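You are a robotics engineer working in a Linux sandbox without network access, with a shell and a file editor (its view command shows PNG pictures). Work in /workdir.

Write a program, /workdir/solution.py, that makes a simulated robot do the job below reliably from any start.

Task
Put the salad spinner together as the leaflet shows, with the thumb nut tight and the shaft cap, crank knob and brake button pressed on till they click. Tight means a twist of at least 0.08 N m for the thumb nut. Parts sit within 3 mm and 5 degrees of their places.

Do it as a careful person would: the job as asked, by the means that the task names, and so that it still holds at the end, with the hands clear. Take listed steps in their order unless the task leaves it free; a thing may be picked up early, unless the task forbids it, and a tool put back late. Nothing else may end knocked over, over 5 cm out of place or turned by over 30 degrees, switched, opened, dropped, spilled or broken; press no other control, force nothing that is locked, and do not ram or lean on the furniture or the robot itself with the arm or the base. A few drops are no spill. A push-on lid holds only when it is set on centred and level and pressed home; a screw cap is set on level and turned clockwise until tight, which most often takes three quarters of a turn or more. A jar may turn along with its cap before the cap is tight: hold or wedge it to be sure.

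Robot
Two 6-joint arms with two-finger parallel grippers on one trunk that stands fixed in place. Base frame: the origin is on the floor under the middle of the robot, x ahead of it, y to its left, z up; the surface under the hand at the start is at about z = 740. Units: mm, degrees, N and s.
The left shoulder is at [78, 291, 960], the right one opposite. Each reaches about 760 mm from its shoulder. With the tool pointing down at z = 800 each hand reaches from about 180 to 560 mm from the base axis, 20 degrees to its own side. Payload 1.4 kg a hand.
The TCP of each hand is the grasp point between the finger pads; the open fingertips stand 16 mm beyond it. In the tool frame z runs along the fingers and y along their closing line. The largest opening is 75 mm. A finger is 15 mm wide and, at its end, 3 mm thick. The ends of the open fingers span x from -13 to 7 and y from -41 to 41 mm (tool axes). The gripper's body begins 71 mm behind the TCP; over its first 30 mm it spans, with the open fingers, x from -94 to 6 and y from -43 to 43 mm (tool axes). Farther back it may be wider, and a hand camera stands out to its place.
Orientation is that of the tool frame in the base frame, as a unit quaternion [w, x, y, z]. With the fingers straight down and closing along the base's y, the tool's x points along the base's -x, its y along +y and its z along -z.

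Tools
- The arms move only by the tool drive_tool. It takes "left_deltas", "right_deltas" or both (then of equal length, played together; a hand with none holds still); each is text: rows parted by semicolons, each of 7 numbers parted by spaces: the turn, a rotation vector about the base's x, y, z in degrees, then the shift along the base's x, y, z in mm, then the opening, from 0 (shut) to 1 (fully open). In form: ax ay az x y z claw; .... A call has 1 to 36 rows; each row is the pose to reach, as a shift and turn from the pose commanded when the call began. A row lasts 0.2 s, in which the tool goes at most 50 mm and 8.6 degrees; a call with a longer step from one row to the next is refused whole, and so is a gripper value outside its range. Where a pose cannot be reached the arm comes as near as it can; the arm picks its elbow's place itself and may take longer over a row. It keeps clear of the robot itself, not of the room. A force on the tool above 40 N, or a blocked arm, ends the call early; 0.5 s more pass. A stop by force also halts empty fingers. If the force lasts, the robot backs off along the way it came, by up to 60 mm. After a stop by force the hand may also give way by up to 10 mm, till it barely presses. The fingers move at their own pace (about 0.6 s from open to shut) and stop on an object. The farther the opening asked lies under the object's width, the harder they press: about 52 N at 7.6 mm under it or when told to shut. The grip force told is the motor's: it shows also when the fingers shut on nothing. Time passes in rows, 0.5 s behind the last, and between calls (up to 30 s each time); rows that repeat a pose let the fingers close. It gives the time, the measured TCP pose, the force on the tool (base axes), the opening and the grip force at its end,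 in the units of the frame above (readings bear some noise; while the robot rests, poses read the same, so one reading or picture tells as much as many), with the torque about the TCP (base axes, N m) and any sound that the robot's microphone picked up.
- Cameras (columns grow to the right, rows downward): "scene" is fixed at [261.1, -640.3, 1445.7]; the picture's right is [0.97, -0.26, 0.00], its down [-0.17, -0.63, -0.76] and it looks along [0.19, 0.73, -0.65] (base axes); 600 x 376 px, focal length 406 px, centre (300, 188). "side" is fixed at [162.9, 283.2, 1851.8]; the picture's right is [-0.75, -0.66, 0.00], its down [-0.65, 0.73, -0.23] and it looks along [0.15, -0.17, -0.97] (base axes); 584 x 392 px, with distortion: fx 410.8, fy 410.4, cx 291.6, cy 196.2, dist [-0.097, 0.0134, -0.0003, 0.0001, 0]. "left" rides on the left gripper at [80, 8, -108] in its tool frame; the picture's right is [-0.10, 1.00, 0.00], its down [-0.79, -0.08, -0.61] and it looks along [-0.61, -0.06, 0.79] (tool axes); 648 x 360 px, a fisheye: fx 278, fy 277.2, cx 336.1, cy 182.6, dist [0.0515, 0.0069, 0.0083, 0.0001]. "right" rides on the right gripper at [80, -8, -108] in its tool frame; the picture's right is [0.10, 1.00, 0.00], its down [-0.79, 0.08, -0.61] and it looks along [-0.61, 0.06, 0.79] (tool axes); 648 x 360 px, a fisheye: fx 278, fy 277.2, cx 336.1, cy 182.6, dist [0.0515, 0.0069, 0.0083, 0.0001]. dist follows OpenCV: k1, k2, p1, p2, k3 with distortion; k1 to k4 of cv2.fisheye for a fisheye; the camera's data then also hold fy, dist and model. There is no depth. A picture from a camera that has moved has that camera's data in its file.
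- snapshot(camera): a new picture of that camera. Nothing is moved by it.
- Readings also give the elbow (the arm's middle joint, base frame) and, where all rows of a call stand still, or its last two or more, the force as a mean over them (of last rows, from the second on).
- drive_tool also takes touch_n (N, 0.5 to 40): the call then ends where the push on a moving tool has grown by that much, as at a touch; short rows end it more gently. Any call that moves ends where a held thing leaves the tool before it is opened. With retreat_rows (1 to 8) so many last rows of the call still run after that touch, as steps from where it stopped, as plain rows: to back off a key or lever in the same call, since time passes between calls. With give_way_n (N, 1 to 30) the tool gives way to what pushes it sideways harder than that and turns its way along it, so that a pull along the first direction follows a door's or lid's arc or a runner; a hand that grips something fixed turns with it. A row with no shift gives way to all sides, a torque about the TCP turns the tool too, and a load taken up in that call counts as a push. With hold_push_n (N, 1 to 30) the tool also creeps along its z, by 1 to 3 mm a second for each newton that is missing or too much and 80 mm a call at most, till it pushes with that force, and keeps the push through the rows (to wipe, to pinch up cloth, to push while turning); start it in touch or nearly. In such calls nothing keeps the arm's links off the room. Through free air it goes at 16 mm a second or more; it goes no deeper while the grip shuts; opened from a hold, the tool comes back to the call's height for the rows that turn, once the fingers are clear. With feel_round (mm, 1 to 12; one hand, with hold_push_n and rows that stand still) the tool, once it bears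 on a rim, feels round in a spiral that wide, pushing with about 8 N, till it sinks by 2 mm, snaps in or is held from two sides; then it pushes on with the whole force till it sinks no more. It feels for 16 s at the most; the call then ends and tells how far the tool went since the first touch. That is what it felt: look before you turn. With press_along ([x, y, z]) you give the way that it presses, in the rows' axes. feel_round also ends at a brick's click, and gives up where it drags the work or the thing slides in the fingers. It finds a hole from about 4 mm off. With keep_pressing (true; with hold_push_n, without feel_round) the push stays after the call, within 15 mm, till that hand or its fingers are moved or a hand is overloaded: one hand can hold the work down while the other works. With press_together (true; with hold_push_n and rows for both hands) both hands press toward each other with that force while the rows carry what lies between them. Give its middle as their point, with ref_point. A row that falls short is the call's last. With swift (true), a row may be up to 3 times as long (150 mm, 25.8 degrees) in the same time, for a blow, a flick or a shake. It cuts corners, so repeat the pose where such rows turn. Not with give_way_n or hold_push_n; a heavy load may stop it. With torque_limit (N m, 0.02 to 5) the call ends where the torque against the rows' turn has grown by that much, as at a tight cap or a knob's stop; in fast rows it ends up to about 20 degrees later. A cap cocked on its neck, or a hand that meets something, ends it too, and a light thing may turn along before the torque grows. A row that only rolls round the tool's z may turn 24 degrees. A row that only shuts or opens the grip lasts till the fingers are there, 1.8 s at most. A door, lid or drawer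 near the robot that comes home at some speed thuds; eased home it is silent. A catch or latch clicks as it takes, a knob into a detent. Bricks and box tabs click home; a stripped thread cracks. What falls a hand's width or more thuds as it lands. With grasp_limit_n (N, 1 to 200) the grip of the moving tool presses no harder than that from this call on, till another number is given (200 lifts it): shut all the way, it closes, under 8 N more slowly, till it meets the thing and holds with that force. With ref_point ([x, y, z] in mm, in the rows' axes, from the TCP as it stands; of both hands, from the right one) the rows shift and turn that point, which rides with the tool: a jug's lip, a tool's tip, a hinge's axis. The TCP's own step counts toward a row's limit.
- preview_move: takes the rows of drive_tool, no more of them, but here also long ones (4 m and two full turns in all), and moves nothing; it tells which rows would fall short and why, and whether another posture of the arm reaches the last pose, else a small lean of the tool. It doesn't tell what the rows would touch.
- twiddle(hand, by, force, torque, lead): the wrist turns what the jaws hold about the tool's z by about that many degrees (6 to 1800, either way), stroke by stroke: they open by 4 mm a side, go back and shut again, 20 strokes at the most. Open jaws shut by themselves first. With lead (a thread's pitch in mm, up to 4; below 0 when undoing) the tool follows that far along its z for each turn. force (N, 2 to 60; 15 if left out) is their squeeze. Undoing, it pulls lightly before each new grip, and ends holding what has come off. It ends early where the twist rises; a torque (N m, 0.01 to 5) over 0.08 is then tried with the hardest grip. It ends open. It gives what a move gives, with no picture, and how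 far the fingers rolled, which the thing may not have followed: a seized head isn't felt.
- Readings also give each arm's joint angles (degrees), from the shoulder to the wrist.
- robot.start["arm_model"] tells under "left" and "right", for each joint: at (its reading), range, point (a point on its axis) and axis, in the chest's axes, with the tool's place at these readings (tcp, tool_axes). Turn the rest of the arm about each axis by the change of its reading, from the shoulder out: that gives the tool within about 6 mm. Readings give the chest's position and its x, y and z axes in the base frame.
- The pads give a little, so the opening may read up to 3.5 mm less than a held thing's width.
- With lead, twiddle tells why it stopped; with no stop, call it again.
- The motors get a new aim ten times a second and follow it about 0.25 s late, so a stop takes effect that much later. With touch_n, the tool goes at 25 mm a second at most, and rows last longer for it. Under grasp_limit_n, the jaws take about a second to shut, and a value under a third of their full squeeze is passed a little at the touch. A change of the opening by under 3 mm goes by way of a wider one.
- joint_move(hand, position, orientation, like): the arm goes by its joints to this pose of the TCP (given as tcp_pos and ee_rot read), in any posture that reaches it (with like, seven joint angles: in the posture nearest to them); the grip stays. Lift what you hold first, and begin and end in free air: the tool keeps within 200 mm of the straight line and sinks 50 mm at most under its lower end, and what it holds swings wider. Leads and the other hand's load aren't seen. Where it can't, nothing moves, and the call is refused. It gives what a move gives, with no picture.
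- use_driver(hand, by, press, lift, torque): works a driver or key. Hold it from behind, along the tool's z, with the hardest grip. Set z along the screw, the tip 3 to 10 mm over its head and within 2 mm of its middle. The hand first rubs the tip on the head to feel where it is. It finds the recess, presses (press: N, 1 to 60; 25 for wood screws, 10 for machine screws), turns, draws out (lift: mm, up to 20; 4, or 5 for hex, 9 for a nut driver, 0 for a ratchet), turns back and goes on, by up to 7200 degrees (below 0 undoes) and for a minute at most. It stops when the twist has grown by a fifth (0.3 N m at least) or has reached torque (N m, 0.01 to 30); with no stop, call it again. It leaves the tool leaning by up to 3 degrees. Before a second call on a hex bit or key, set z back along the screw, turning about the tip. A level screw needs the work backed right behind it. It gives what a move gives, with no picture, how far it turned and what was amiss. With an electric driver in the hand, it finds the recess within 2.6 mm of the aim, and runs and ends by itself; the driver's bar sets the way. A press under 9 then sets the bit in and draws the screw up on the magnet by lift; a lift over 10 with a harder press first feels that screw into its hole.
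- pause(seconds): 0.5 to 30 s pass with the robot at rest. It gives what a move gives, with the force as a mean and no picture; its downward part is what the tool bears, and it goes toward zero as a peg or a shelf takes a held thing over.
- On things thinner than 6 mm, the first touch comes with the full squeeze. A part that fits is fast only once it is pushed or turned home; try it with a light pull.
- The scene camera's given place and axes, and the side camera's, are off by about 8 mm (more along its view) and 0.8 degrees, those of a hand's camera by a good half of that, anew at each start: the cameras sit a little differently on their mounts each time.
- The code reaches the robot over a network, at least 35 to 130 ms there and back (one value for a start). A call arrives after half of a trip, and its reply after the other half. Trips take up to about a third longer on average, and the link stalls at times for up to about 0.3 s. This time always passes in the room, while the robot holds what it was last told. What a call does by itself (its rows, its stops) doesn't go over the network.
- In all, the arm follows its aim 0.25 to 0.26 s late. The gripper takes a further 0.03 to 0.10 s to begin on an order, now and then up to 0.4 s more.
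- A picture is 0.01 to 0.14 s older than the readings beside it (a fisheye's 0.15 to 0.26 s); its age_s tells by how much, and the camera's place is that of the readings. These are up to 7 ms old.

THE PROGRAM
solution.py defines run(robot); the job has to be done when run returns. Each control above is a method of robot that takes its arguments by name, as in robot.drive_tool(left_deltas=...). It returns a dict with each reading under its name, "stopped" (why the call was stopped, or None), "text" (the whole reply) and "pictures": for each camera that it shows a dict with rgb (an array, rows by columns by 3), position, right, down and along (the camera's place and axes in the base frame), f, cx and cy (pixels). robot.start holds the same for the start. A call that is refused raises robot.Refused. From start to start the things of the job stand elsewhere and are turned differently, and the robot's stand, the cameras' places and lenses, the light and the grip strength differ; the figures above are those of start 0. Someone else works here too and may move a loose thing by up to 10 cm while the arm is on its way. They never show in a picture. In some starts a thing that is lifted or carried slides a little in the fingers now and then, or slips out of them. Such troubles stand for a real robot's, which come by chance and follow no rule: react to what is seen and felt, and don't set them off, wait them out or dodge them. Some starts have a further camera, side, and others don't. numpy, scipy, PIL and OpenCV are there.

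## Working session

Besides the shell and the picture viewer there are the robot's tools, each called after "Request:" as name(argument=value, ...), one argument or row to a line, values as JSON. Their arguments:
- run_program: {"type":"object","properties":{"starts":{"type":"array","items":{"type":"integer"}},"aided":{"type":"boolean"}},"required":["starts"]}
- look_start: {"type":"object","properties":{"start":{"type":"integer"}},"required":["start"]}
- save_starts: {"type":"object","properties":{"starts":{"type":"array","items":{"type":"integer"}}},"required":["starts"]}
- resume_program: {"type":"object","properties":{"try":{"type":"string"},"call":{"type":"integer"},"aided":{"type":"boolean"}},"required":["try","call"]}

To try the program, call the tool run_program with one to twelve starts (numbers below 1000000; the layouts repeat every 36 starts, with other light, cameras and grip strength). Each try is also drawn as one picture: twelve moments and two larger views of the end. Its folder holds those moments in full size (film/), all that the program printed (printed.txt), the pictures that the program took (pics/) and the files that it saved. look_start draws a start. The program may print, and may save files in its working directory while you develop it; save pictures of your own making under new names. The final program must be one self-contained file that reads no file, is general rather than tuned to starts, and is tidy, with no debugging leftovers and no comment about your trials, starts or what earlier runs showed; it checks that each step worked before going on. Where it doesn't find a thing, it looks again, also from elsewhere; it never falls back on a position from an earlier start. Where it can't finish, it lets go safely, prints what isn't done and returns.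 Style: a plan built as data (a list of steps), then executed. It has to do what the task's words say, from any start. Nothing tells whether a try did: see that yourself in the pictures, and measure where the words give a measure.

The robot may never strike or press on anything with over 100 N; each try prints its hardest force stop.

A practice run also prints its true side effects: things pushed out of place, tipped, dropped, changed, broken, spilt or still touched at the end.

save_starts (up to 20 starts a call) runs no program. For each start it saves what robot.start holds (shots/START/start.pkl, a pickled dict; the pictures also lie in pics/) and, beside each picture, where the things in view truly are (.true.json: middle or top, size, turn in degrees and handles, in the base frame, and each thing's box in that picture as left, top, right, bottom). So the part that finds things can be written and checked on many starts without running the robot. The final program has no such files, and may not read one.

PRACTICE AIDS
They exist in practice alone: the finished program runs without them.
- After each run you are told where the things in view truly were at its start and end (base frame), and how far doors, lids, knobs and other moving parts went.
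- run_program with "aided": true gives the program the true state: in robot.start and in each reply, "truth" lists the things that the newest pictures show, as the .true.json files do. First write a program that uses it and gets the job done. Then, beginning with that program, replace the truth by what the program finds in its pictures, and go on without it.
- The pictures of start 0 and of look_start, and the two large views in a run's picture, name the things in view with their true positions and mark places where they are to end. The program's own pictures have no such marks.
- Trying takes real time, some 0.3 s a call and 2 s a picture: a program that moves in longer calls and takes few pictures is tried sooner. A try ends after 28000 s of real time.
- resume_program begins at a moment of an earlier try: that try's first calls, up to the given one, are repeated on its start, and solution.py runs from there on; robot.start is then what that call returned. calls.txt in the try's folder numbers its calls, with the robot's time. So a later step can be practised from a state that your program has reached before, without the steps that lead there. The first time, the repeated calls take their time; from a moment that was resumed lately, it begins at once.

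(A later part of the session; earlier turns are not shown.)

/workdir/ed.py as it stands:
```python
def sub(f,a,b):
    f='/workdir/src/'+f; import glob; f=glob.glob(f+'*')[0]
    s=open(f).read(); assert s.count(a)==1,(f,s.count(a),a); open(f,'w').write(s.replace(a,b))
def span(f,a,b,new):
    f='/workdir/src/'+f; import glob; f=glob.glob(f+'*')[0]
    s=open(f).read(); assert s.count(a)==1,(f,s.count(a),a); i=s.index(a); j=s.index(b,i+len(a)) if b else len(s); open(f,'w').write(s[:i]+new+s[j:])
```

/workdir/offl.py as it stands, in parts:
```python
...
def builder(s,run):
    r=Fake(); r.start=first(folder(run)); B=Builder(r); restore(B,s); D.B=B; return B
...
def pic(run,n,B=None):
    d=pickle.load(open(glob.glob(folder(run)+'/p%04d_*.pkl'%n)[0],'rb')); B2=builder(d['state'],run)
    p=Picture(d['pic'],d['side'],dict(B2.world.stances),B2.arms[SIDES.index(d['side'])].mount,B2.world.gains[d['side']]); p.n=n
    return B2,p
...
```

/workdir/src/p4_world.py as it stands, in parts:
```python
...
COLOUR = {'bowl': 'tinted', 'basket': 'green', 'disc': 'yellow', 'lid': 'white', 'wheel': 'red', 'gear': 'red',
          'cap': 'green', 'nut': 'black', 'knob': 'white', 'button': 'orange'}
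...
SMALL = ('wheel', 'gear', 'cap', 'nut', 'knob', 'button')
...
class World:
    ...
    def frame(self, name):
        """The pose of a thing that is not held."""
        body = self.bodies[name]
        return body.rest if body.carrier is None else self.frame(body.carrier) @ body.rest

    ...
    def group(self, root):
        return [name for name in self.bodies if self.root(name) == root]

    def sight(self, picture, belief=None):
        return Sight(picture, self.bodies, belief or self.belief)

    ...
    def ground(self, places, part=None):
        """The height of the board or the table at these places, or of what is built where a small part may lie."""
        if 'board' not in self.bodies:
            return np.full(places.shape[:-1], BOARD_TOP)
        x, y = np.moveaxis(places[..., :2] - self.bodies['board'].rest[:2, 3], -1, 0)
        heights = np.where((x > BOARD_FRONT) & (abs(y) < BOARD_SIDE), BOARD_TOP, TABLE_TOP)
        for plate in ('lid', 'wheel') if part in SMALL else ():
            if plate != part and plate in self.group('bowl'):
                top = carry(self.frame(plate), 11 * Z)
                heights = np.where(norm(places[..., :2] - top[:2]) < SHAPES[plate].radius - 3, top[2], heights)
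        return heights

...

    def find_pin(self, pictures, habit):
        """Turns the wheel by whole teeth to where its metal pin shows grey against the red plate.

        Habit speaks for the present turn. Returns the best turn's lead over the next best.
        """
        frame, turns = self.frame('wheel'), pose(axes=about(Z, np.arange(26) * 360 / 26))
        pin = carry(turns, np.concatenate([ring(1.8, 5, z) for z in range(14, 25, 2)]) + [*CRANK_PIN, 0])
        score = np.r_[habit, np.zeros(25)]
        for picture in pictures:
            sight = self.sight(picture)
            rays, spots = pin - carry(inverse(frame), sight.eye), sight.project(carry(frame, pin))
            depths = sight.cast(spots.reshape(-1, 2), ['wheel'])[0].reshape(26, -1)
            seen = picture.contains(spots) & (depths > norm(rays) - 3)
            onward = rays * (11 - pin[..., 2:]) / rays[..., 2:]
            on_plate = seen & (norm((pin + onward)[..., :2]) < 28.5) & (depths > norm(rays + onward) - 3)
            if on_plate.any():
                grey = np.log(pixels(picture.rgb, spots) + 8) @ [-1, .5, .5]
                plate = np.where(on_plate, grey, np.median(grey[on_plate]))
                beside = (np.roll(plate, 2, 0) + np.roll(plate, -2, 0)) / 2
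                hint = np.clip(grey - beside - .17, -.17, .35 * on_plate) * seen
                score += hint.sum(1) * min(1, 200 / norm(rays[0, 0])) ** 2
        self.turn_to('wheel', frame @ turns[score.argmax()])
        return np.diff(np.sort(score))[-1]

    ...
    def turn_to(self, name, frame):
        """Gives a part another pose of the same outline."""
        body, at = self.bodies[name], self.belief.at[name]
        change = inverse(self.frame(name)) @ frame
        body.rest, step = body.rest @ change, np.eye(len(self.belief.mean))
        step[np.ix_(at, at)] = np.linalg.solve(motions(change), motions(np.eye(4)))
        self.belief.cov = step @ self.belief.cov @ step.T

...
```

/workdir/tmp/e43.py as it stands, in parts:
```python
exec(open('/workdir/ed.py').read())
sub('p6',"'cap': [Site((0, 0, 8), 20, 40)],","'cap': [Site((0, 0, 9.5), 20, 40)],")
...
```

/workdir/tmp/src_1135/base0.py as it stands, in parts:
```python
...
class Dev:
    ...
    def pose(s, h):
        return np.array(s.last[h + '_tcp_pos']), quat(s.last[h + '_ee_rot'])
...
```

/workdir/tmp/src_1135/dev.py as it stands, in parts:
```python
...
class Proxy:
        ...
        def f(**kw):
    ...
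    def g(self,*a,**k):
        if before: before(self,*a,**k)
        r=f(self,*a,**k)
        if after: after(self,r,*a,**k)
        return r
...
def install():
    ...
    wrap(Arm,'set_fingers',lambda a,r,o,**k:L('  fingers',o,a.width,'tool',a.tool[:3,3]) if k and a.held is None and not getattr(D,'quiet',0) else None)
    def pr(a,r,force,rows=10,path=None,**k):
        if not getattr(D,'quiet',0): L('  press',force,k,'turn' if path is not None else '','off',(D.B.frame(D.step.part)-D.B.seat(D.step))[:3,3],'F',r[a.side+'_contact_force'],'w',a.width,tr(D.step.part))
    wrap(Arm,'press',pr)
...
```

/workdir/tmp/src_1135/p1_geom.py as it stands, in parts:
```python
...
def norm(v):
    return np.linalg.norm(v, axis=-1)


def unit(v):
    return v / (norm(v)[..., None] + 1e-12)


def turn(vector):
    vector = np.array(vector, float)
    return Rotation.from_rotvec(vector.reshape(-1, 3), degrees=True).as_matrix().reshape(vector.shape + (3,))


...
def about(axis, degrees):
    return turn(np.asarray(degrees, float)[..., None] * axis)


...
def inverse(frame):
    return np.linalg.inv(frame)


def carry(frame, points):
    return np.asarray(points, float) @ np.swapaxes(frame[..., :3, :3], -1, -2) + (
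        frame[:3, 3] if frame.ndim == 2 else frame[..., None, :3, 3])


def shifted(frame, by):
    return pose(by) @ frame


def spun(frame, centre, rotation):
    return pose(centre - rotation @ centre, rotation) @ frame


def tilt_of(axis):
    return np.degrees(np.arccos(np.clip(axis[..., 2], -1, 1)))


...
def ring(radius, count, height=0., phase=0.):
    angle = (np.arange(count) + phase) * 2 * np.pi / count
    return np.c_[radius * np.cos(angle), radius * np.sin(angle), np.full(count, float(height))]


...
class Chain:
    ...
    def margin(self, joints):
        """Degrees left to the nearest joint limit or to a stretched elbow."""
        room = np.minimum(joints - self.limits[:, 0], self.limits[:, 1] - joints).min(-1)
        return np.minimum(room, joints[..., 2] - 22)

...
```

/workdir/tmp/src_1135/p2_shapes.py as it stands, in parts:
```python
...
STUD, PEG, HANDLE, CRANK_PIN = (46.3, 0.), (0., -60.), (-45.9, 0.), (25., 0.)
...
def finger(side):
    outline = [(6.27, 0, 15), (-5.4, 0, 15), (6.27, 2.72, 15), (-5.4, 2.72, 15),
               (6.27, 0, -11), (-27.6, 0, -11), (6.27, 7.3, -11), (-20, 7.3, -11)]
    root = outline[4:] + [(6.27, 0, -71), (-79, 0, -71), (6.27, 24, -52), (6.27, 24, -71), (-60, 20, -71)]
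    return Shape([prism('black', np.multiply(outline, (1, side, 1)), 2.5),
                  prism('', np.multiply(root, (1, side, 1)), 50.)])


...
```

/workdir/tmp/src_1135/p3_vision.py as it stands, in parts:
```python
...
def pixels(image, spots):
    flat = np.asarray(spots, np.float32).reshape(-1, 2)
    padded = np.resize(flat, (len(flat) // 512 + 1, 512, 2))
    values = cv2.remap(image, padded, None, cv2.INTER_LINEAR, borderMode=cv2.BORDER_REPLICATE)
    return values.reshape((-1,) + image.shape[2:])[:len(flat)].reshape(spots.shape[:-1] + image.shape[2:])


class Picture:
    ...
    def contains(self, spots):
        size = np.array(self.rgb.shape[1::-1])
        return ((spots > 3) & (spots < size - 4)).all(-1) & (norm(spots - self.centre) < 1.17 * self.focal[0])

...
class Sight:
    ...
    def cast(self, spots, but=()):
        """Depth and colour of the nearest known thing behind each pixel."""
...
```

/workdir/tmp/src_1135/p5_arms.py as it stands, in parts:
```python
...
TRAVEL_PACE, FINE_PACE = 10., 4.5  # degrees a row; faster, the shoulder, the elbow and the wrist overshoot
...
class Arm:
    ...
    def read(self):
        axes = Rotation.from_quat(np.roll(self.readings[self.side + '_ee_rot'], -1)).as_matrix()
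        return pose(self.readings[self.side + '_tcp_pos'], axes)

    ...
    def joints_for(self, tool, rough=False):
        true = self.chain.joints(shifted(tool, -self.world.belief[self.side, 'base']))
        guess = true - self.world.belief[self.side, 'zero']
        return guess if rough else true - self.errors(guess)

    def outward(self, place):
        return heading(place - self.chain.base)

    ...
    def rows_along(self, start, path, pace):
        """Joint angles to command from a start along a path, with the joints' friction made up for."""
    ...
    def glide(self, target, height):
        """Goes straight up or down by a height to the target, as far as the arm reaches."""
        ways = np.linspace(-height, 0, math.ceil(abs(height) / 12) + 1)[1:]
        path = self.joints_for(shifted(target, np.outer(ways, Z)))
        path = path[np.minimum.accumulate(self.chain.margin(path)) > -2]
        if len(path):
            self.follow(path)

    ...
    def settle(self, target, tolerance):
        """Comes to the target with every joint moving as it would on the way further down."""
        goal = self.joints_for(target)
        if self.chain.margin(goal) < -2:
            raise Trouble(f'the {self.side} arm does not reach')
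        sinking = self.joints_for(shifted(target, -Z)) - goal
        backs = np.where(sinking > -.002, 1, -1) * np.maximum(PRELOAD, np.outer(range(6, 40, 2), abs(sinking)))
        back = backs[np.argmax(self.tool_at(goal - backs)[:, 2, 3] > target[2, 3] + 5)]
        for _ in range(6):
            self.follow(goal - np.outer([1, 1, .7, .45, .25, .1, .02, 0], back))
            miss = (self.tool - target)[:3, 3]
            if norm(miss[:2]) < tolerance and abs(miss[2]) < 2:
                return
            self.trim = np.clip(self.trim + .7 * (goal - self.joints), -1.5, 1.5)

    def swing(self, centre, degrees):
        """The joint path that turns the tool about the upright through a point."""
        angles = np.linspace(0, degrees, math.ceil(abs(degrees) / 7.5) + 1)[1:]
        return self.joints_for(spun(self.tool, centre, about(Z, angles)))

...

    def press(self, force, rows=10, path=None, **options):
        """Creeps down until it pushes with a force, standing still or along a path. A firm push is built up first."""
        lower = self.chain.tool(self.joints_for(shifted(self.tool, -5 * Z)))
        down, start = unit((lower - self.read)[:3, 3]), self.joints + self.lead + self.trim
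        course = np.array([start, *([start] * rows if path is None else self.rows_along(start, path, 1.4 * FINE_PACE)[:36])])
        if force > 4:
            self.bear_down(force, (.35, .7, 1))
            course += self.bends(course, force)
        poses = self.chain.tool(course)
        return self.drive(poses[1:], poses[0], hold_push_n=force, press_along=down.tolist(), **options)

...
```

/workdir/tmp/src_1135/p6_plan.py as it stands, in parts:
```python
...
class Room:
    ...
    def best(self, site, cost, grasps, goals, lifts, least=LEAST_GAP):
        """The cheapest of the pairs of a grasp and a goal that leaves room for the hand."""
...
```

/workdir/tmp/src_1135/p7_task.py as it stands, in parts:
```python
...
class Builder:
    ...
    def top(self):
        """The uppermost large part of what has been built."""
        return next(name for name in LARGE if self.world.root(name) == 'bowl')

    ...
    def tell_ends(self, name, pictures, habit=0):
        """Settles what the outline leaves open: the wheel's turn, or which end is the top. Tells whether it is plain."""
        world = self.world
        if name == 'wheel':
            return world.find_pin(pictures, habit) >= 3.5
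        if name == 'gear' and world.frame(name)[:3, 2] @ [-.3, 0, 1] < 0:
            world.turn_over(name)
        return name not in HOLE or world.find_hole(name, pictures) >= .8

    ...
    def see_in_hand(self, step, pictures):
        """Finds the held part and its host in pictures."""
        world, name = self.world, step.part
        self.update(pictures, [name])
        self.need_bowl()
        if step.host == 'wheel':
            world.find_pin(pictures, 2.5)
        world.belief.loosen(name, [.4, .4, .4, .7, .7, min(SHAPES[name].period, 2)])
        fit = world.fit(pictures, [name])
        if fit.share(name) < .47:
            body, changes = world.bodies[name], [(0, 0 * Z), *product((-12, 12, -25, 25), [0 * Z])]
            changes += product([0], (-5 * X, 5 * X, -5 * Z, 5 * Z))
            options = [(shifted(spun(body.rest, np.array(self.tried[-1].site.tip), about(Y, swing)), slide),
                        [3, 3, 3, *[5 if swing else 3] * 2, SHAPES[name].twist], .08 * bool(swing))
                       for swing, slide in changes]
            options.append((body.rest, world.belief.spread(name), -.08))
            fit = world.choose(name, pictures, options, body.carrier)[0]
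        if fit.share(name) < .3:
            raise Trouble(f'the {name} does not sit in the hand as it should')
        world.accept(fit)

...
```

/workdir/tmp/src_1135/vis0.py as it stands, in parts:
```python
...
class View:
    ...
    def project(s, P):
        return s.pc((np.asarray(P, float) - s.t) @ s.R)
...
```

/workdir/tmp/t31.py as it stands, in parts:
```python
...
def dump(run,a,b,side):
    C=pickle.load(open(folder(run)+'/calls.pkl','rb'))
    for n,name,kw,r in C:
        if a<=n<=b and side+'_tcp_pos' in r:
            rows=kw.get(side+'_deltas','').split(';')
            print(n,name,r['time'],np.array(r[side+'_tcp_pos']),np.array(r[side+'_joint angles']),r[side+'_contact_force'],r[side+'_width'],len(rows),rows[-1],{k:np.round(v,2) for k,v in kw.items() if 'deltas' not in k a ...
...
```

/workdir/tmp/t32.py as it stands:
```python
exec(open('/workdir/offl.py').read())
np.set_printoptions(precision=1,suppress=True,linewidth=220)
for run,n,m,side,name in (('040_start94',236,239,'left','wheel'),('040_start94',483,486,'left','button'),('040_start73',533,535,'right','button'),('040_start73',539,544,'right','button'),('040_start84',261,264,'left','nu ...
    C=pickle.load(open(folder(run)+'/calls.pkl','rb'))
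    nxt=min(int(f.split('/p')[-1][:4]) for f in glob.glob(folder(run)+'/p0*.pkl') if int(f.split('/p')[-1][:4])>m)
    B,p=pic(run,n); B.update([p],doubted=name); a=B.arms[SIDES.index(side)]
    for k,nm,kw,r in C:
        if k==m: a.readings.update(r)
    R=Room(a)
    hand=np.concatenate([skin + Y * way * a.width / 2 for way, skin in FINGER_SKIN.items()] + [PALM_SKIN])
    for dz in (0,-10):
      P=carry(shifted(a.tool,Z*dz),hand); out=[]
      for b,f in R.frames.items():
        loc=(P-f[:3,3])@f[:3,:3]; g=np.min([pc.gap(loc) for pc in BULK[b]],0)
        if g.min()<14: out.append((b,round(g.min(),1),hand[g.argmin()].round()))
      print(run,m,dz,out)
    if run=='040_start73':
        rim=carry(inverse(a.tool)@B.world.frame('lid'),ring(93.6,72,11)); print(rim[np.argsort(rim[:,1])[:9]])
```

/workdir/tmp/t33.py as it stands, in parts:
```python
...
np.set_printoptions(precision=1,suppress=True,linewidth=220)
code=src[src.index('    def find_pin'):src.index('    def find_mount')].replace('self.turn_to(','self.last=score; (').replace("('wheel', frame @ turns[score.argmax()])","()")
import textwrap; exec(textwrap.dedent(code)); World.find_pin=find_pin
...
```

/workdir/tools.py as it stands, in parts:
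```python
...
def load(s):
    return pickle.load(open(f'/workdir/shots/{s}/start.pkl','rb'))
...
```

```bash
cd /workdir; sed -n 1,110p src/p2*.py; sed -i 's/^    hand=np.concatenate.*/    hand=np.concatenate([np.linspace(c[i],c[j],12)*[1,way,1]+Y*way*a.width\/2 for way in (1,-1) for c in [np.array([(-27.6, 0, -11), (-20, 7.3, -11),(-79, 0, -71),(-60, 20, -71),(6.27, 7.3, -11),(6.27, 24, -52)])] for i,j in ((0,2),(1,3),(4,5))])/' tmp/t32.py; python3 tmp/t32.py | grep start
```

```text
# ---------------------------------------------------------------- shapes

@dataclass
class Solid:
    """A convex piece. Each edge sample holds its place, its tangent and its two faces' normals."""
    colour: str
    corners: np.ndarray
    planes: np.ndarray
    edges: np.ndarray
    opaque: bool = True

    def gap(self, points):
        return (points @ self.planes[:, :3].T + self.planes[:, 3]).max(-1)

    def skin(self):
        return np.r_[self.corners, self.edges[:, 0]]


@dataclass
class Tube:
    """A cone, or with a thin wall the side of a cup."""
    radii: tuple
    heights: tuple
    wall: float = 1e3
    at: tuple = (0, 0)

    def gap(self, points):
        z = points[..., 2]
        off = norm(points[..., :2] - self.at) - np.interp(z, self.heights, self.radii)
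        return np.maximum.reduce([off, -off - self.wall, z - self.heights[1], self.heights[0] - z])

    def skin(self):
        inner = [(r, self.heights[0]) for r in np.arange(self.radii[0] - 20, max(0, self.radii[0] - self.wall), -20)]
        return np.concatenate([ring(r, int(8 + r / 3), z) for r, z in [*zip(self.radii, self.heights), *inner]]
                              ) + [*self.at, 0]


def rod(radius, low, high, at=(0, 0)):
    return Tube((radius, radius), (low, high), at=at)


def samples(points, tangents, one, other):
    return np.stack(np.broadcast_arrays(points, tangents, one, other), -2).reshape(-1, 4, 3)


def drum(colour, radius, low, high, top=None, at=(0, 0), opaque=True):
    top = radius if top is None else top
    count, shift = int(np.clip(top * 2.4, 12, 96)), np.r_[at, 0]
    slope = Z * (radius - top) / (high - low)
    out = ring(1, count)
    edges = [samples(out * r + Z * z + shift, np.cross(Z, out), unit(out + slope), face)
             for r, z, face in ((radius, low, -Z), (top, high, Z))]
    out, rungs = ring(1, 36), int(np.clip((high - low) / 3, 0, 8))
    for part in (np.arange(rungs) + .5) / max(rungs, 1):
        points = out * (radius + (top - radius) * part) + Z * (low + (high - low) * part) + shift
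        edges.append(samples(points, unit(Z * (high - low) + out * (top - radius)),
                             unit(ring(1, 36, phase=.5) + slope), unit(ring(1, 36, phase=-.5) + slope)))
    out = ring(1, min(count, 48))
    corners = np.r_[out * radius + Z * low, out * top + Z * high] + shift
    sides = unit(out + slope)
    planes = np.r_[np.c_[sides, -(sides * corners[:len(out)]).sum(1)], [[0, 0, -1, low], [0, 0, 1, -high]]]
    return Solid(colour, corners, planes, np.concatenate(edges), opaque)


def prism(colour, corners, spacing=4., opaque=True):
    corners = np.array(corners, float)
    planes = np.unique(ConvexHull(corners).equations.round(5), axis=0)
    touching = abs(corners @ planes[:, :3].T + planes[:, 3]) < 1e-2
    edges = []
    for a, b in combinations(range(len(planes)), 2):
        ends = corners[touching[:, a] & touching[:, b]]
        if len(ends) == 2:
            count = round(norm(ends[1] - ends[0]) / spacing)
            points = ends[0] + np.outer((np.arange(count) + .5) / max(count, 1), ends[1] - ends[0])
            edges.append(samples(points, unit(ends[1] - ends[0]), planes[a, :3], planes[b, :3]))
    return Solid(colour, corners, planes, np.concatenate(edges), opaque)


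def block(colour, xs, ys, zs, spacing=4., opaque=True):
    return prism(colour, list(product(xs, ys, zs)), spacing, opaque)


def teeth(count, root, tip, half_width, low, high):
    tooth = [(r, side * w, z) for r, w, zs in ((root - .5, half_width, (low, high)), (tip, .55, (low + 1.5, high - 1.5)))
             for side in (1, -1) for z in zs]
    return [prism('red', tooth @ about(Z, 360 * (i + .5) / count).T, 6.) for i in range(count)]


def handle():
    def level(height, inset):
        return [(HANDLE[0] + way * (4 + x), side * (29.2 + y), height) for way, side in product((1, -1), repeat=2)
                for x, y, _ in ring(4 - inset, 8)[:3]]
    return prism('green', level(11, 0) + level(32.8, 0) + level(35.3, 2.5), 3.)


def mark(colour, points, tangents, facing=Z):
    """A flat contour with the named colour on its left; it hides nothing."""
    return colour, samples(points, tangents, facing, np.cross(tangents, facing))


def round_mark(colour, radius, height, count, inside=1, facing=Z):
    out = ring(1, count)
    return mark(colour, out * radius + Z * height, np.cross(facing, out) * inside, facing)


def straight_mark(colour, start, end, count):
    start, end = np.array(start, float), np.array(end, float)
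    return mark(colour, start + np.outer((np.arange(count) + .5) / count, end - start), unit(end - start))


040_start94 239 0 [('lid', np.float64(12.6), array([-49.,  35., -55.]))]
040_start94 239 -10 [('lid', np.float64(10.4), array([-53.,  36., -60.])), ('bowl', np.float64(12.9), array([-56.,  38., -66.]))]
040_start94 486 0 []
040_start94 486 -10 []
040_start73 535 0 [('lid', np.float64(7.3), array([-49.,  39., -55.])), ('bowl', np.float64(11.0), array([-49.,  39., -55.]))]
040_start73 535 -10 [('lid', np.float64(6.2), array([-53.,  41., -60.])), ('bowl', np.float64(9.2), array([-56.,  42., -66.]))]
040_start73 544 0 [('lid', np.float64(8.5), array([-49.,  39., -55.])), ('bowl', np.float64(12.1), array([-49.,  39., -55.]))]
040_start73 544 -10 [('lid', np.float64(7.0), array([-56.,  42., -66.])), ('bowl', np.float64(9.9), array([-56.,  42., -66.]))]
040_start84 264 0 []
040_start84 264 -10 [('board', np.float64(12.5), array([  6.,  26., -11.]))]
```

```bash
cd /workdir; python3 - <<'E'
s=open('/workdir/tmp/t32.py').read()
s=s[:s.index('    hand=np.conc')]+'''    if run=='040_start84' or m==486: continue
    rim=carry(inverse(a.tool)@B.world.frame('lid'),ring(93.6,144,11)); rim[:,1]=abs(rim[:,1])-a.width/2
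    print(run,m,rim[(rim[:,0]>-85)&(rim[:,0]<-25)&(rim[:,1]<45)][::2].round().tolist())
'''
open('/workdir/tmp/t36.py','w').write(s)
E
python3 tmp/t36.py | grep start
```

```text
040_start94 239 [[-42.0, 45.0, -48.0], [-46.0, 38.0, -47.0], [-51.0, 31.0, -46.0], [-56.0, 25.0, -44.0], [-62.0, 19.0, -42.0], [-68.0, 14.0, -41.0], [-74.0, 10.0, -39.0], [-81.0, 6.0, -37.0]]
040_start73 535 [[-33.0, 42.0, -61.0], [-37.0, 36.0, -58.0], [-42.0, 31.0, -55.0], [-48.0, 26.0, -51.0], [-54.0, 21.0, -48.0], [-60.0, 17.0, -44.0], [-66.0, 14.0, -40.0], [-72.0, 11.0, -36.0], [-79.0, 10.0, -31.0]]
040_start73 544 [[-34.0, 43.0, -60.0], [-38.0, 36.0, -57.0], [-43.0, 31.0, -54.0], [-49.0, 26.0, -50.0], [-55.0, 21.0, -47.0], [-61.0, 18.0, -43.0], [-67.0, 14.0, -39.0], [-74.0, 12.0, -35.0], [-80.0, 10.0, -30.0]]
```

```bash
cd /workdir; python3 - <<'E'
exec(open('/workdir/ed.py').read())
sub('p2',"""(6.27, 24, -71), (-60, 20, -71)]""","""(6.27, 24, -71), (-60, 20, -71), (-64, 18, -42)]""")
E
cat > tmp/t37.py <<'E'
exec(open('/workdir/offl.py').read())
np.set_printoptions(precision=1,suppress=True,linewidth=220)
R=pickle.load(open('/workdir/tmp/pins.pkl','rb')); DATA=[]
for run,n,st in R:
    _,p=pic(run,n); B=builder(st,run); W=B.world
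    try: sight=W.sight(p)
    except Exception as e: print(run,n,e); continue
    frame=W.frame('wheel'); turns=pose(axes=about(Z,np.arange(26)*360/26))
    eye=carry(inverse(frame),sight.eye)
    feet=carry(turns,[[*CRANK_PIN,0]])[:,0]
    side=unit(np.cross(feet-eye,Z)); ahead=np.cross(Z,side)
    zs=np.arange(13,24.1,1.375); offs=np.arange(-7,7.1,1.)
    P=feet[:,None,None]+Z*zs[:,None,None]+side[:,None,None]*offs[:,None]
    T=feet[:,None,None]+Z*24+np.stack([ring(r,12) for r in (0.01,1.5,4.5,5.5,6.5)])
    out=[]
    for pts in (P,T):
        rays=pts-eye; spots=sight.project(carry(frame,pts.reshape(-1,3))).reshape(*pts.shape[:-1],2)
        depths=sight.cast(spots.reshape(-1,2),['wheel'])[0].reshape(pts.shape[:-1])
        seen=p.contains(spots)&(depths>norm(rays)-3); onward=rays*(11-pts[...,2:])/rays[...,2:]
        rad=norm((pts+onward)[...,:2]); clear=seen&(depths>norm(rays+onward)-3)
        out.append((np.log(pixels(p.rgb,spots)+8),seen,clear,rad))
    DATA.append((run,n,norm(eye),90-tilt_of(unit(eye)),out))
pickle.dump(DATA,open('/workdir/tmp/pins2.pkl','wb')); print(len(DATA))
E
time python3 tmp/t37.py | tail -3
cat > tmp/t38.py <<'E'
import pickle,numpy as np,cv2
D=pickle.load(open('/workdir/tmp/pins2.pkl','rb'))
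ims=[]
for run,n,d,el,(P,T) in D:
    if d>260: continue
    c=(np.exp(P[0][0])-8).clip(0,255); c[~P[1][0]]=(0,0,120)
    im=cv2.resize((255*(c[::-1]/255)**.7).astype(np.uint8),(90,74),interpolation=cv2.INTER_NEAREST)
    im=np.pad(im,((14,0),(2,2),(0,0))); cv2.putText(im,'%s/%d e%d'%(run[9:],n,el),(2,10),0,.33,(255,255,0)); ims.append(im)
while len(ims)%18: ims.append(0*ims[0])
cv2.imwrite('/workdir/tmp/v.png',np.vstack([np.hstack(ims[i:i+18]) for i in range(0,len(ims),18)])[...,::-1])
E
python3 tmp/t38.py
```

```text
228
real	0m7.206s
user	0m12.750s
sys	0m0.700s
```

View /workdir/tmp/v.png

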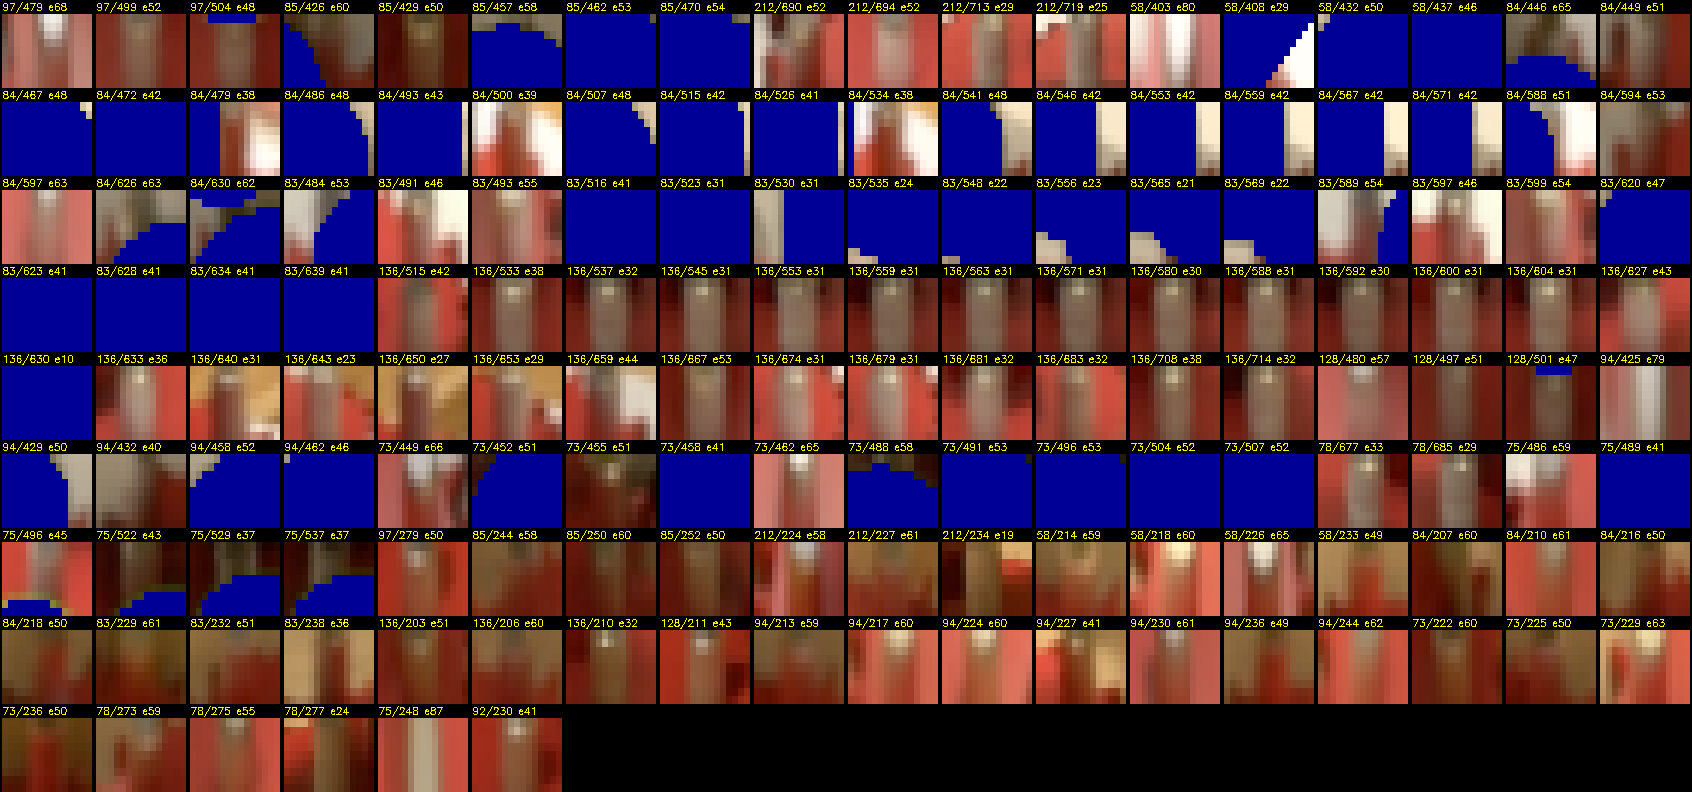

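```bash
cd /workdir; cat > tmp/t39.py <<'E'
import pickle,numpy as np,itertools
np.set_printoptions(precision=1,suppress=True,linewidth=220)
D=pickle.load(open('/workdir/tmp/pins2.pkl','rb'))
def score(P,d,off=5,th=.12,lo=.1,hi=.35,rim=30,w=(-1,.5,.5),topw=1,tipw=0):
    L,seen,clear,rad=P; g=L@np.array(w)
    c=g[...,6:9].mean(-1); l,r=g[...,7-off],g[...,7+off]
    on=clear&(rad<rim)
    ok=on[...,7]&clear[...,7-off]&clear[...,7+off]
    both=on[...,7-off]&on[...,7+off]
    ridge=np.where(both,np.minimum(c-l,c-r),np.where(on[...,7-off],c-l,c-r))
    h=np.clip(ridge-th,-lo,np.where(both,hi,hi*tipw))*ok
    h[:,-2:]*=topw
    return h.sum(1)*min(1,200/d)**2*3.3
def ev(**k):
    T=[];F=[]
    for run,n,d,el,(P,_) in D:
        s=score(P,d,**k); T.append(s[0]); F.append(s[2:-1].max()); 
    T,F=np.array(T),np.array(F)
    return T,F
if __name__=='__main__':
  for k in [dict(),dict(off=4),dict(off=6),dict(th=.06),dict(th=.18),dict(rim=28.5),dict(rim=31.5),dict(topw=2),dict(tipw=.5),dict(tipw=1),dict(tipw=.5,rim=28.5),dict(w=(-1,1,0)),dict(w=(-.7,1,0)),dict(w=(-1,0,1)),dict(w=(-.6,.5,.5)),dict(w=(-.7,1,0),topw=2,th=.08,tipw=.5)]:
    T,F=ev(**k); f=np.sort(F)[::-1]
    print(k,'false top',f[:4],'true>fmax',(T>f[0]).sum(),'true>2f5',(T>2*f[5]).sum(),'T>3',(T>3).sum(),'Tmin',T.min().round(1))
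E
python3 tmp/t39.py
```

```text
{} false top [1.1 1.1 0.8 0.6] true>fmax 70 true>2f5 70 T>3 57 Tmin -1.8
{'off': 4} false top [1.2 1.  0.7 0.5] true>fmax 77 true>2f5 79 T>3 62 Tmin -1.3
{'off': 6} false top [2.2 2.  0.9 0.8] true>fmax 61 true>2f5 65 T>3 56 Tmin -1.6
{'th': 0.06} false top [2.3 2.  2.  1.3] true>fmax 66 true>2f5 66 T>3 60 Tmin -1.6
{'th': 0.18} false top [0.9 0.5 0.3 0.2] true>fmax 69 true>2f5 72 T>3 56 Tmin -2.0
{'rim': 28.5} false top [0.7 0.5 0.5 0.4] true>fmax 63 true>2f5 63 T>3 53 Tmin -1.8
{'rim': 31.5} false top [3.4 1.1 0.8 0.8] true>fmax 61 true>2f5 77 T>3 62 Tmin -1.6
{'topw': 2} false top [1.1 1.1 0.8 0.7] true>fmax 70 true>2f5 70 T>3 61 Tmin -1.8
{'tipw': 0.5} false top [3.7 3.  2.8 2.8] true>fmax 61 true>2f5 53 T>3 66 Tmin -1.3
{'tipw': 1} false top [6.3 3.6 3.4 3.3] true>fmax 50 true>2f5 55 T>3 79 Tmin -1.3
{'tipw': 0.5, 'rim': 28.5} false top [5.2 3.3 3.  2.9] true>fmax 46 true>2f5 53 T>3 62 Tmin -1.0
{'w': (-1, 1, 0)} false top [0.7 0.5 0.4 0.3] true>fmax 72 true>2f5 72 T>3 59 Tmin -1.3
{'w': (-0.7, 1, 0)} false top [0.6 0.5 0.3 0.3] true>fmax 71 true>2f5 71 T>3 58 Tmin -1.6
{'w': (-1, 0, 1)} false top [2.1 1.5 1.2 1.2] true>fmax 63 true>2f5 68 T>3 56 Tmin -2.0
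{'w': (-0.6, 0.5, 0.5)} false top [1.6 1.2 1.  0.5] true>fmax 66 true>2f5 70 T>3 58 Tmin -1.7
{'w': (-0.7, 1, 0), 'topw': 2, 'th': 0.08, 'tipw': 0.5} false top [5.4 5.3 5.2 5. ] true>fmax 60 true>2f5 44 T>3 71 Tmin -1.3
```

```bash
cd /workdir; cat > tmp/t40.py <<'E'
exec(open('/workdir/tmp/t39.py').read().split("if __name__")[0])
for k in [dict(off=4,w=(-1,1,0),th=th,topw=tw,rim=rim,lo=lo) for th in (.06,.09) for tw in (1,2) for rim in (30,31) for lo in (.06,)]:
    T,F=ev(**k); f=np.sort(F)[::-1]
    print(k,'false top',f[:4],'true>fmax',(T>f[0]).sum(),'true>2f5',(T>2*f[5]).sum(),'T>3',(T>3).sum(),'Tmin',T.min().round(1))
k=dict(off=4,w=(-1,1,0),th=.08,topw=1,rim=30.5,lo=.06)
out=[]
for run,n,d,el,(P,_) in D:
    s=score(P,d,**k)
    if d<260 and P[1][0].mean()>.5: out.append('%s/%d:%.1f|%.1f|%.1f'%(run[9:],n,s[0],max(s[1],s[-1]),s[2:-1].max()))
print('  '.join(out))
E
python3 tmp/t40.py
```

```text
{'off': 4, 'w': (-1, 1, 0), 'th': 0.06, 'topw': 1, 'rim': 30, 'lo': 0.06} false top [1.5 1.2 0.9 0.8] true>fmax 78 true>2f5 78 T>3 68 Tmin -0.8
{'off': 4, 'w': (-1, 1, 0), 'th': 0.06, 'topw': 1, 'rim': 31, 'lo': 0.06} false top [2.6 1.8 1.7 1.7] true>fmax 76 true>2f5 70 T>3 70 Tmin -0.8
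{'off': 4, 'w': (-1, 1, 0), 'th': 0.06, 'topw': 2, 'rim': 30, 'lo': 0.06} false top [2.  1.8 1.7 1.4] true>fmax 76 true>2f5 76 T>3 70 Tmin -0.8
{'off': 4, 'w': (-1, 1, 0), 'th': 0.06, 'topw': 2, 'rim': 31, 'lo': 0.06} false top [3.7 2.7 2.6 2. ] true>fmax 70 true>2f5 70 T>3 72 Tmin -0.8
{'off': 4, 'w': (-1, 1, 0), 'th': 0.09, 'topw': 1, 'rim': 30, 'lo': 0.06} false top [0.9 0.7 0.7 0.6] true>fmax 78 true>2f5 78 T>3 68 Tmin -0.8
{'off': 4, 'w': (-1, 1, 0), 'th': 0.09, 'topw': 1, 'rim': 31, 'lo': 0.06} false top [2.2 1.6 1.6 1.6] true>fmax 76 true>2f5 75 T>3 70 Tmin -0.9
{'off': 4, 'w': (-1, 1, 0), 'th': 0.09, 'topw': 2, 'rim': 30, 'lo': 0.06} false top [1.2 1.1 1.  1. ] true>fmax 78 true>2f5 78 T>3 70 Tmin -0.8
{'off': 4, 'w': (-1, 1, 0), 'th': 0.09, 'topw': 2, 'rim': 31, 'lo': 0.06} false top [3.3 2.2 2.2 1.6] true>fmax 70 true>2f5 71 T>3 72 Tmin -0.9
97/479:2.5|-1.8|1.4  97/499:8.6|-1.5|0.0  97/504:9.0|-1.3|0.0  85/426:0.0|0.0|0.0  85/429:10.4|-1.8|1.0  212/690:0.0|-0.4|0.0  212/694:9.1|-1.6|0.0  212/713:10.4|-1.6|0.3  212/719:9.2|-1.4|0.0  58/403:7.7|-1.8|1.3  84/446:0.0|0.0|-0.2  84/449:4.6|6.4|0.0  84/479:0.0|0.0|0.0  84/500:-0.2|0.0|0.0  84/534:-0.2|0.0|0.0  84/588:0.0|0.0|0.0  84/594:0.0|-0.4|0.0  84/597:7.1|-1.8|0.0  84/626:0.0|0.0|0.0  83/491:1.8|-0.2|0.0  83/493:7.0|3.1|0.0  83/589:0.0|0.0|0.0  83/597:-0.2|0.0|0.0  83/599:6.4|4.2|0.0  136/515:8.9|-1.2|0.0  136/533:9.9|-1.7|0.0  136/537:10.4|-1.8|0.0  136/545:10.4|-1.6|0.0  136/553:10.3|-1.6|0.0  136/559:10.4|-1.6|0.0  136/563:10.4|-1.6|0.0  136/571:10.3|-1.6|0.0  136/580:9.2|-1.6|0.0  136/588:10.4|-1.6|0.0  136/592:9.2|-1.6|0.0  136/600:10.4|-1.6|0.0  136/604:10.2|-1.6|0.0  136/627:8.8|-1.6|0.0  136/633:9.6|-1.6|0.0  136/640:-0.2|0.3|1.6  136/643:5.2|-0.7|0.0  136/650:0.0|0.0|0.3  136/653:2.4|3.8|0.0  136/659:-0.1|-0.2|0.0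  136/667:8.9|-1.5|0.0  136/674:7.2|-1.0|0.6  136/679:7.3|-1.0|0.7  136/681:7.9|-1.4|0.0  136/683:7.8|-1.3|0.5  136/708:10.2|-1.7|0.0  136/714:9.3|-1.8|0.0  128/480:6.8|-1.5|0.0  128/497:8.9|-1.5|0.0  128/501:9.2|-1.4|0.0  94/425:9.9|-1.8|0.3  94/432:-0.2|-0.2|0.0  73/449:-0.5|-0.8|1.6  73/455:-0.2|-0.4|0.0  73/462:2.6|-1.6|0.0  78/677:10.4|-1.8|0.0  78/685:10.4|-1.4|0.0  75/486:-0.7|-0.5|0.0  75/496:7.0|-1.3|0.0  75/522:5.5|-0.4|0.0  75/529:3.1|-0.8|0.0  75/537:4.4|-0.8|0.0  97/279:10.4|-1.8|0.5  85/244:-0.4|-0.6|-0.0  85/250:7.6|4.5|-0.2  85/252:9.4|-1.8|0.1  212/224:3.4|5.5|0.5  212/227:-0.5|-0.2|0.3  212/234:7.4|-1.4|0.0  58/214:-0.5|-0.6|-0.1  58/218:6.1|5.2|0.1  58/226:3.9|4.2|0.3  58/233:-0.4|0.6|0.0  84/207:1.0|1.0|0.4  84/210:6.9|-1.7|1.3  84/216:-0.4|-0.4|0.0  84/218:-0.6|0.0|0.2  83/229:-0.6|-0.6|-0.1  83/232:-0.4|-0.4|0.9  83/238:-0.2|-0.1|0.6  136/203:9.6|-1.8|0.1  136/206:-0.7|-0.6|0.8  136/210:10.4|-1.8|0.0  128/211:10.4|-1.8|0.6  94/213:-0.8|0.8|-0.4  94/217:5.1|4.3|-0.3  94/224:5.2|-1.6|0.3  94/227:-0.2|-0.4|0.2  94/230:4.6|-1.7|1.0  94/236:-0.6|0.7|-0.1  94/244:8.4|-1.8|0.0  73/222:9.2|-1.8|-0.0  73/225:-0.4|-0.4|0.3  73/229:-0.2|-0.3|0.4  73/236:-0.4|0.8|0.2  78/273:-0.6|0.6|-0.0  78/275:8.9|-1.8|0.6  78/277:9.2|-1.4|0.0  75/248:10.4|-1.8|0.0  92/230:10.4|-1.8|0.3
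```

```bash
cd /workdir; cat > tmp/t40.py <<'E'
exec(open('/workdir/tmp/t39.py').read().split("if __name__")[0])
def blob(T,d,ringi=2,th=.15,hi=.5,rim=30,need=7,w=(-1,1,0),q=1):
    L,seen,clear,rad=T; g=L@np.array(w); on=(clear&(rad<rim))[:,ringi]
    c=g[:,:2].mean((1,2)); sur=np.sort(np.where(on,g[:,ringi],-9),1)[:,-q]
    return np.clip(c-sur-th,0,hi)*(on.sum(1)>=need)*clear[:,ringi].all(1)*min(1,200/d)**2*10
for k in [dict(),dict(ringi=3),dict(need=12),dict(need=9),dict(need=5),dict(need=9,rim=31.5),dict(need=12,rim=33),dict(need=12,rim=99),dict(need=12,rim=99,w=(0,1,0)),dict(need=9,w=(0,1,0)),dict(need=9,w=(-.5,1,0)),dict(need=9,w=(-.5,1,0),th=.1,q=2),dict(need=12,rim=99,w=(-.5,1,0))]:
    S=np.array([blob(T,d,**k) for run,n,d,el,(P,T) in D]); T_,F=S[:,0],S[:,1:].max(1); f=np.sort(F)[::-1]
    pick={'%s/%d'%(r[0][9:],r[1]):t for r,t in zip(D,T_)}
    print(k,f[:5],'true>f',(T_>f[2]).sum(),(T_>2).sum(),np.array([pick[x] for x in ('97/479','73/449','73/455','73/462','75/486','73/229','58/226','84/449','83/491','212/224')]))
E
python3 tmp/t40.py
```

```text
{} [1.5 0.3 0.3 0.1 0. ] true>f 26 18 [2.9 0.  0.  3.3 0.  0.  4.4 0.  0.  5. ]
{'ringi': 3} [0. 0. 0. 0. 0.] true>f 33 20 [2.4 0.  0.  3.3 0.  0.  3.9 0.  0.  4.7]
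{'need': 12} [0. 0. 0. 0. 0.] true>f 20 12 [2.9 0.  0.  3.3 0.  0.  0.  0.  0.  0. ]
{'need': 9} [0. 0. 0. 0. 0.] true>f 27 17 [2.9 0.  0.  3.3 0.  0.  4.4 0.  0.  5. ]
{'need': 5} [5. 5. 5. 5. 5.] true>f 0 21 [2.9 5.  0.  3.3 3.6 5.  4.4 0.  0.  5. ]
{'need': 9, 'rim': 31.5} [0. 0. 0. 0. 0.] true>f 27 15 [2.9 0.  0.  3.3 0.  0.  4.4 0.  0.  5. ]
{'need': 12, 'rim': 33} [0. 0. 0. 0. 0.] true>f 27 15 [2.9 0.  0.  3.3 0.  0.  4.4 0.  0.  5. ]
{'need': 12, 'rim': 99} [0. 0. 0. 0. 0.] true>f 29 15 [2.9 0.  0.  3.3 0.  0.  4.4 0.  0.  5. ]
{'need': 12, 'rim': 99, 'w': (0, 1, 0)} [0. 0. 0. 0. 0.] true>f 30 17 [5.  0.  0.  4.5 0.  1.1 5.  0.  0.  5. ]
{'need': 9, 'w': (0, 1, 0)} [0. 0. 0. 0. 0.] true>f 27 18 [5.  0.  0.  4.5 0.  0.  5.  0.  0.  5. ]
{'need': 9, 'w': (-0.5, 1, 0)} [0. 0. 0. 0. 0.] true>f 26 17 [4.4 0.  0.  3.9 0.  0.  5.  0.  0.  5. ]
{'need': 9, 'w': (-0.5, 1, 0), 'th': 0.1, 'q': 2} [0. 0. 0. 0. 0.] true>f 36 26 [4.9 0.  0.  4.7 0.  0.  5.  0.  0.  5. ]
{'need': 12, 'rim': 99, 'w': (-0.5, 1, 0)} [0. 0. 0. 0. 0.] true>f 29 17 [4.4 0.  0.  3.9 0.  0.4 5.  0.  0.  5. ]
```

```bash
cd /workdir; python3 - <<'E'
exec(open('/workdir/ed.py').read())
span('p4','    def find_pin(self','    def find_mount','''    def over_wheel(self, picture, points):
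        """The log colours at points over the wheel, and how far from its middle each line of sight meets its plate.

        That is infinite where something else is in the way.
        """
        sight, frame = self.sight(picture), self.frame('wheel')
        eye, flat = carry(inverse(frame), sight.eye), points.reshape(-1, 3)
        rays, spots = (flat - eye) * (11 - eye[2]) / (flat - eye)[:, 2:], sight.project(carry(frame, flat))
        free = picture.contains(spots) & (sight.cast(spots, ['wheel'])[0] > norm(rays) - 3)
        return (np.log(pixels(picture.rgb, spots) + 8).reshape(points.shape),
                np.where(free, norm((eye + rays)[:, :2]), np.inf).reshape(points.shape[:-1]))

    def find_pin(self, pictures, habit):
        """Turns the wheel by whole teeth to where its metal pin shows, as a grey ridge or by its bright top.

        Habit speaks for the present turn. Returns the best turn's lead over the next best.
        """
        frame, turns = self.frame('wheel'), pose(axes=about(Z, np.arange(26) * 360 / 26))
        tops, score = carry(turns, [[*CRANK_PIN, 24]]), np.r_[habit, np.zeros(25)]
        for picture in pictures:
            rays = tops - carry(inverse(frame), self.sight(picture).eye)
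            across = np.multiply.outer([-4, 4, -1, 0, 1], unit(np.cross(rays, Z)))
            logs, radii = self.over_wheel(picture, tops + across - np.outer(np.linspace(0, 11, 9), Z))
            grey = logs @ [-1, 1, 0]
            ridge = np.clip(grey[2:].mean(0) - grey[:2].max(0) - .08, -.06, .35) * (radii.max(0) < 30.3)
            logs, radii = self.over_wheel(picture, tops + np.r_[ring(1.2, 4), ring(4.8, 12)])
            spot = np.clip(logs[:, :4, 1].mean(1) - logs[:, 4:, 1].max(1) - .12, 0, .5) * np.isfinite(radii.max(1))
            score += (3.3 * ridge.sum(1) + 10 * spot) * min(1, 200 / norm(rays[0, 0])) ** 2
        self.turn_to('wheel', frame @ turns[score.argmax()])
        return np.diff(np.sort(score))[-1]

''')
sub('p7',"world.find_pin(pictures, 2.5)","world.find_pin(pictures, 3)")
sub('p7',"return world.find_pin(pictures, habit) >= 3.5","return world.find_pin(pictures, habit) >= 3")
sub('p4',"""        for plate in ('lid', 'wheel') if part in SMALL else ():
            if plate != part and plate in self.group('bowl'):""","""        for plate in ('lid', 'wheel') if part in SMALL else ():
            if COLOUR[plate] != COLOUR[part] and plate in self.group('bowl'):""")
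sub('p5',"""        sinking = self.joints_for(shifted(target, -Z)) - goal
""","""        sinking = self.joints_for(shifted(target, -Z), rough=True) - self.joints_for(target, rough=True)
""")
sub('p5',"""        path = self.joints_for(shifted(target, np.outer(ways, Z)))
        path = path[np.minimum.accumulate(self.chain.margin(path)) > -2]
""","""        path = self.within_reach(shifted(target, np.outer(ways, Z)))
""")
sub('p5',"""    def outward(self, place):""","""    def within_reach(self, tools):
        \"\"\"The joint path through poses, as far as the arm reaches them.\"\"\"
        path = self.joints_for(tools)
        return path[np.minimum.accumulate(self.chain.margin(path)) > -2]

    def outward(self, place):""")
sub('p5',"return self.joints_for(spun(self.tool, centre, about(Z, angles)))","return self.within_reach(spun(self.tool, centre, about(Z, angles)))")
sub('p5',"def press(self, force, rows=10, path=None, **options):","def press(self, force, rows=10, path=(), **options):")
sub('p5',"course = np.array([start, *([start] * rows if path is None else self.rows_along(start, path, 1.4 * FINE_PACE)[:36])])","course = np.array([start, *(self.rows_along(start, path, 1.4 * FINE_PACE)[:36] if len(path) else [start] * rows)])")
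E
sed -i "s/def pr(a,r,force,rows=10,path=None,\*\*k)/def pr(a,r,force,rows=10,path=(),**k)/; s/'turn' if path is not None else ''/'turn %d'%len(path) if len(path) else ''/" src/dev.py
sed -i "s/^TRUE={/TRUE={'038_start97':-130,'039_start85':-96,/" tmp/t33.py; python3 tmp/t33.py; cat > tmp/t41.py <<'E'
exec(open('/workdir/tmp/t33.py').read().split('TRUE=')[0])
R=pickle.load(open('/workdir/tmp/pins.pkl','rb')); T=[];F=[];A=[]
for run,n,st in R:
    _,p=pic(run,n); B=builder(st,run); B.world.find_pin([p],0); s=B.world.last
    T.append(s[0]);F.append(s[2:-1].max());A.append(max(s[1],s[-1])-s[0])
print(np.sort(F)[-6:],np.sort(A)[-8:],(np.array(T)>3).sum())
E
python3 tmp/t41.py
```

```text
038_start97 479:7.4/1.4 500h:10.9/0.0 505h:9.7/0.0
039_start85 426:0.0/0.0 429:11.1/0.2 458h:4.6/-0.6 463h:4.6/-0.5 471h:4.6/-0.5
040_start84 446:0.0/0.0 449:4.6/5.2 468h:0.0/0.0 473h:0.0/0.0 480h:0.0/0.0 487h:0.0/0.0 494h:0.0/0.0 501h:-0.2/0.0 508h:0.0/0.0 516h:0.0/0.0 527h:0.0/0.0 535h:-0.2/0.0 542h:0.0/0.0 547h:0.0/0.0 554h:0.0/0.0 560h:0.0/0.0 568h:0.0/0.0 572h:0.0/0.0 588:0.0/0.0 594:0.0/-0.3 597:11.4/-1.9 627h:0.0/0.0 631h:0.0/0.0
040_start83 484:0.0/0.0 491:1.0/-0.2 493:11.6/3.9 517h:0.0/0.0 524h:0.0/0.2 531h:0.0/0.0 536h:0.0/0.0 549h:0.0/0.0 557h:0.0/0.0 566h:0.0/0.0 570h:0.0/0.0 589:0.0/0.0 597:-0.2/-0.2 599:10.1/5.1 621h:0.0/0.0 624h:0.0/0.0 629h:0.0/0.0 635h:0.0/0.0 640h:0.0/0.0
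040_start136 515:10.4/0.0 534h:11.0/0.0 538h:11.0/0.0 546h:9.8/0.0 554h:9.5/0.0 560h:10.9/0.0 564h:11.0/0.0 572h:10.6/0.0 581h:9.8/0.0 589h:10.9/0.0 593h:9.7/0.0 601h:9.6/0.0 605h:10.6/0.0 627:10.0/0.0 659:0.1/0.0 667:10.5/-0.2 709h:13.1/0.0 715h:9.9/0.0
040_start128 480:12.2/0.0 498h:13.8/0.0 502h:12.5/0.0
040_start94 425:13.8/-0.3 429:13.8/-1.7 432:13.7/-2.0 459h:0.0/0.0 463h:0.0/0.0
040_start73 449:-0.5/0.6 452:-0.5/-0.1 455:-0.7/-0.1 458:-0.7/-0.6 462:5.4/-1.8 489h:0.1/0.0 492h:0.0/0.0 497h:-0.2/0.0 505h:0.3/0.0 508h:0.1/0.0
040_start78 657:10.0/0.0 678h:13.5/0.0 686h:13.5/0.0
040_start75 486:-0.6/0.0 489:-0.6/0.0 496:7.5/-0.6 523h:6.9/0.0 530h:3.1/0.0 538h:4.3/0.0
[1.  1.  1.1 1.3 1.4 1.7] [1.  1.  1.1 1.1 1.1 1.2 1.4 1.5] 75
```

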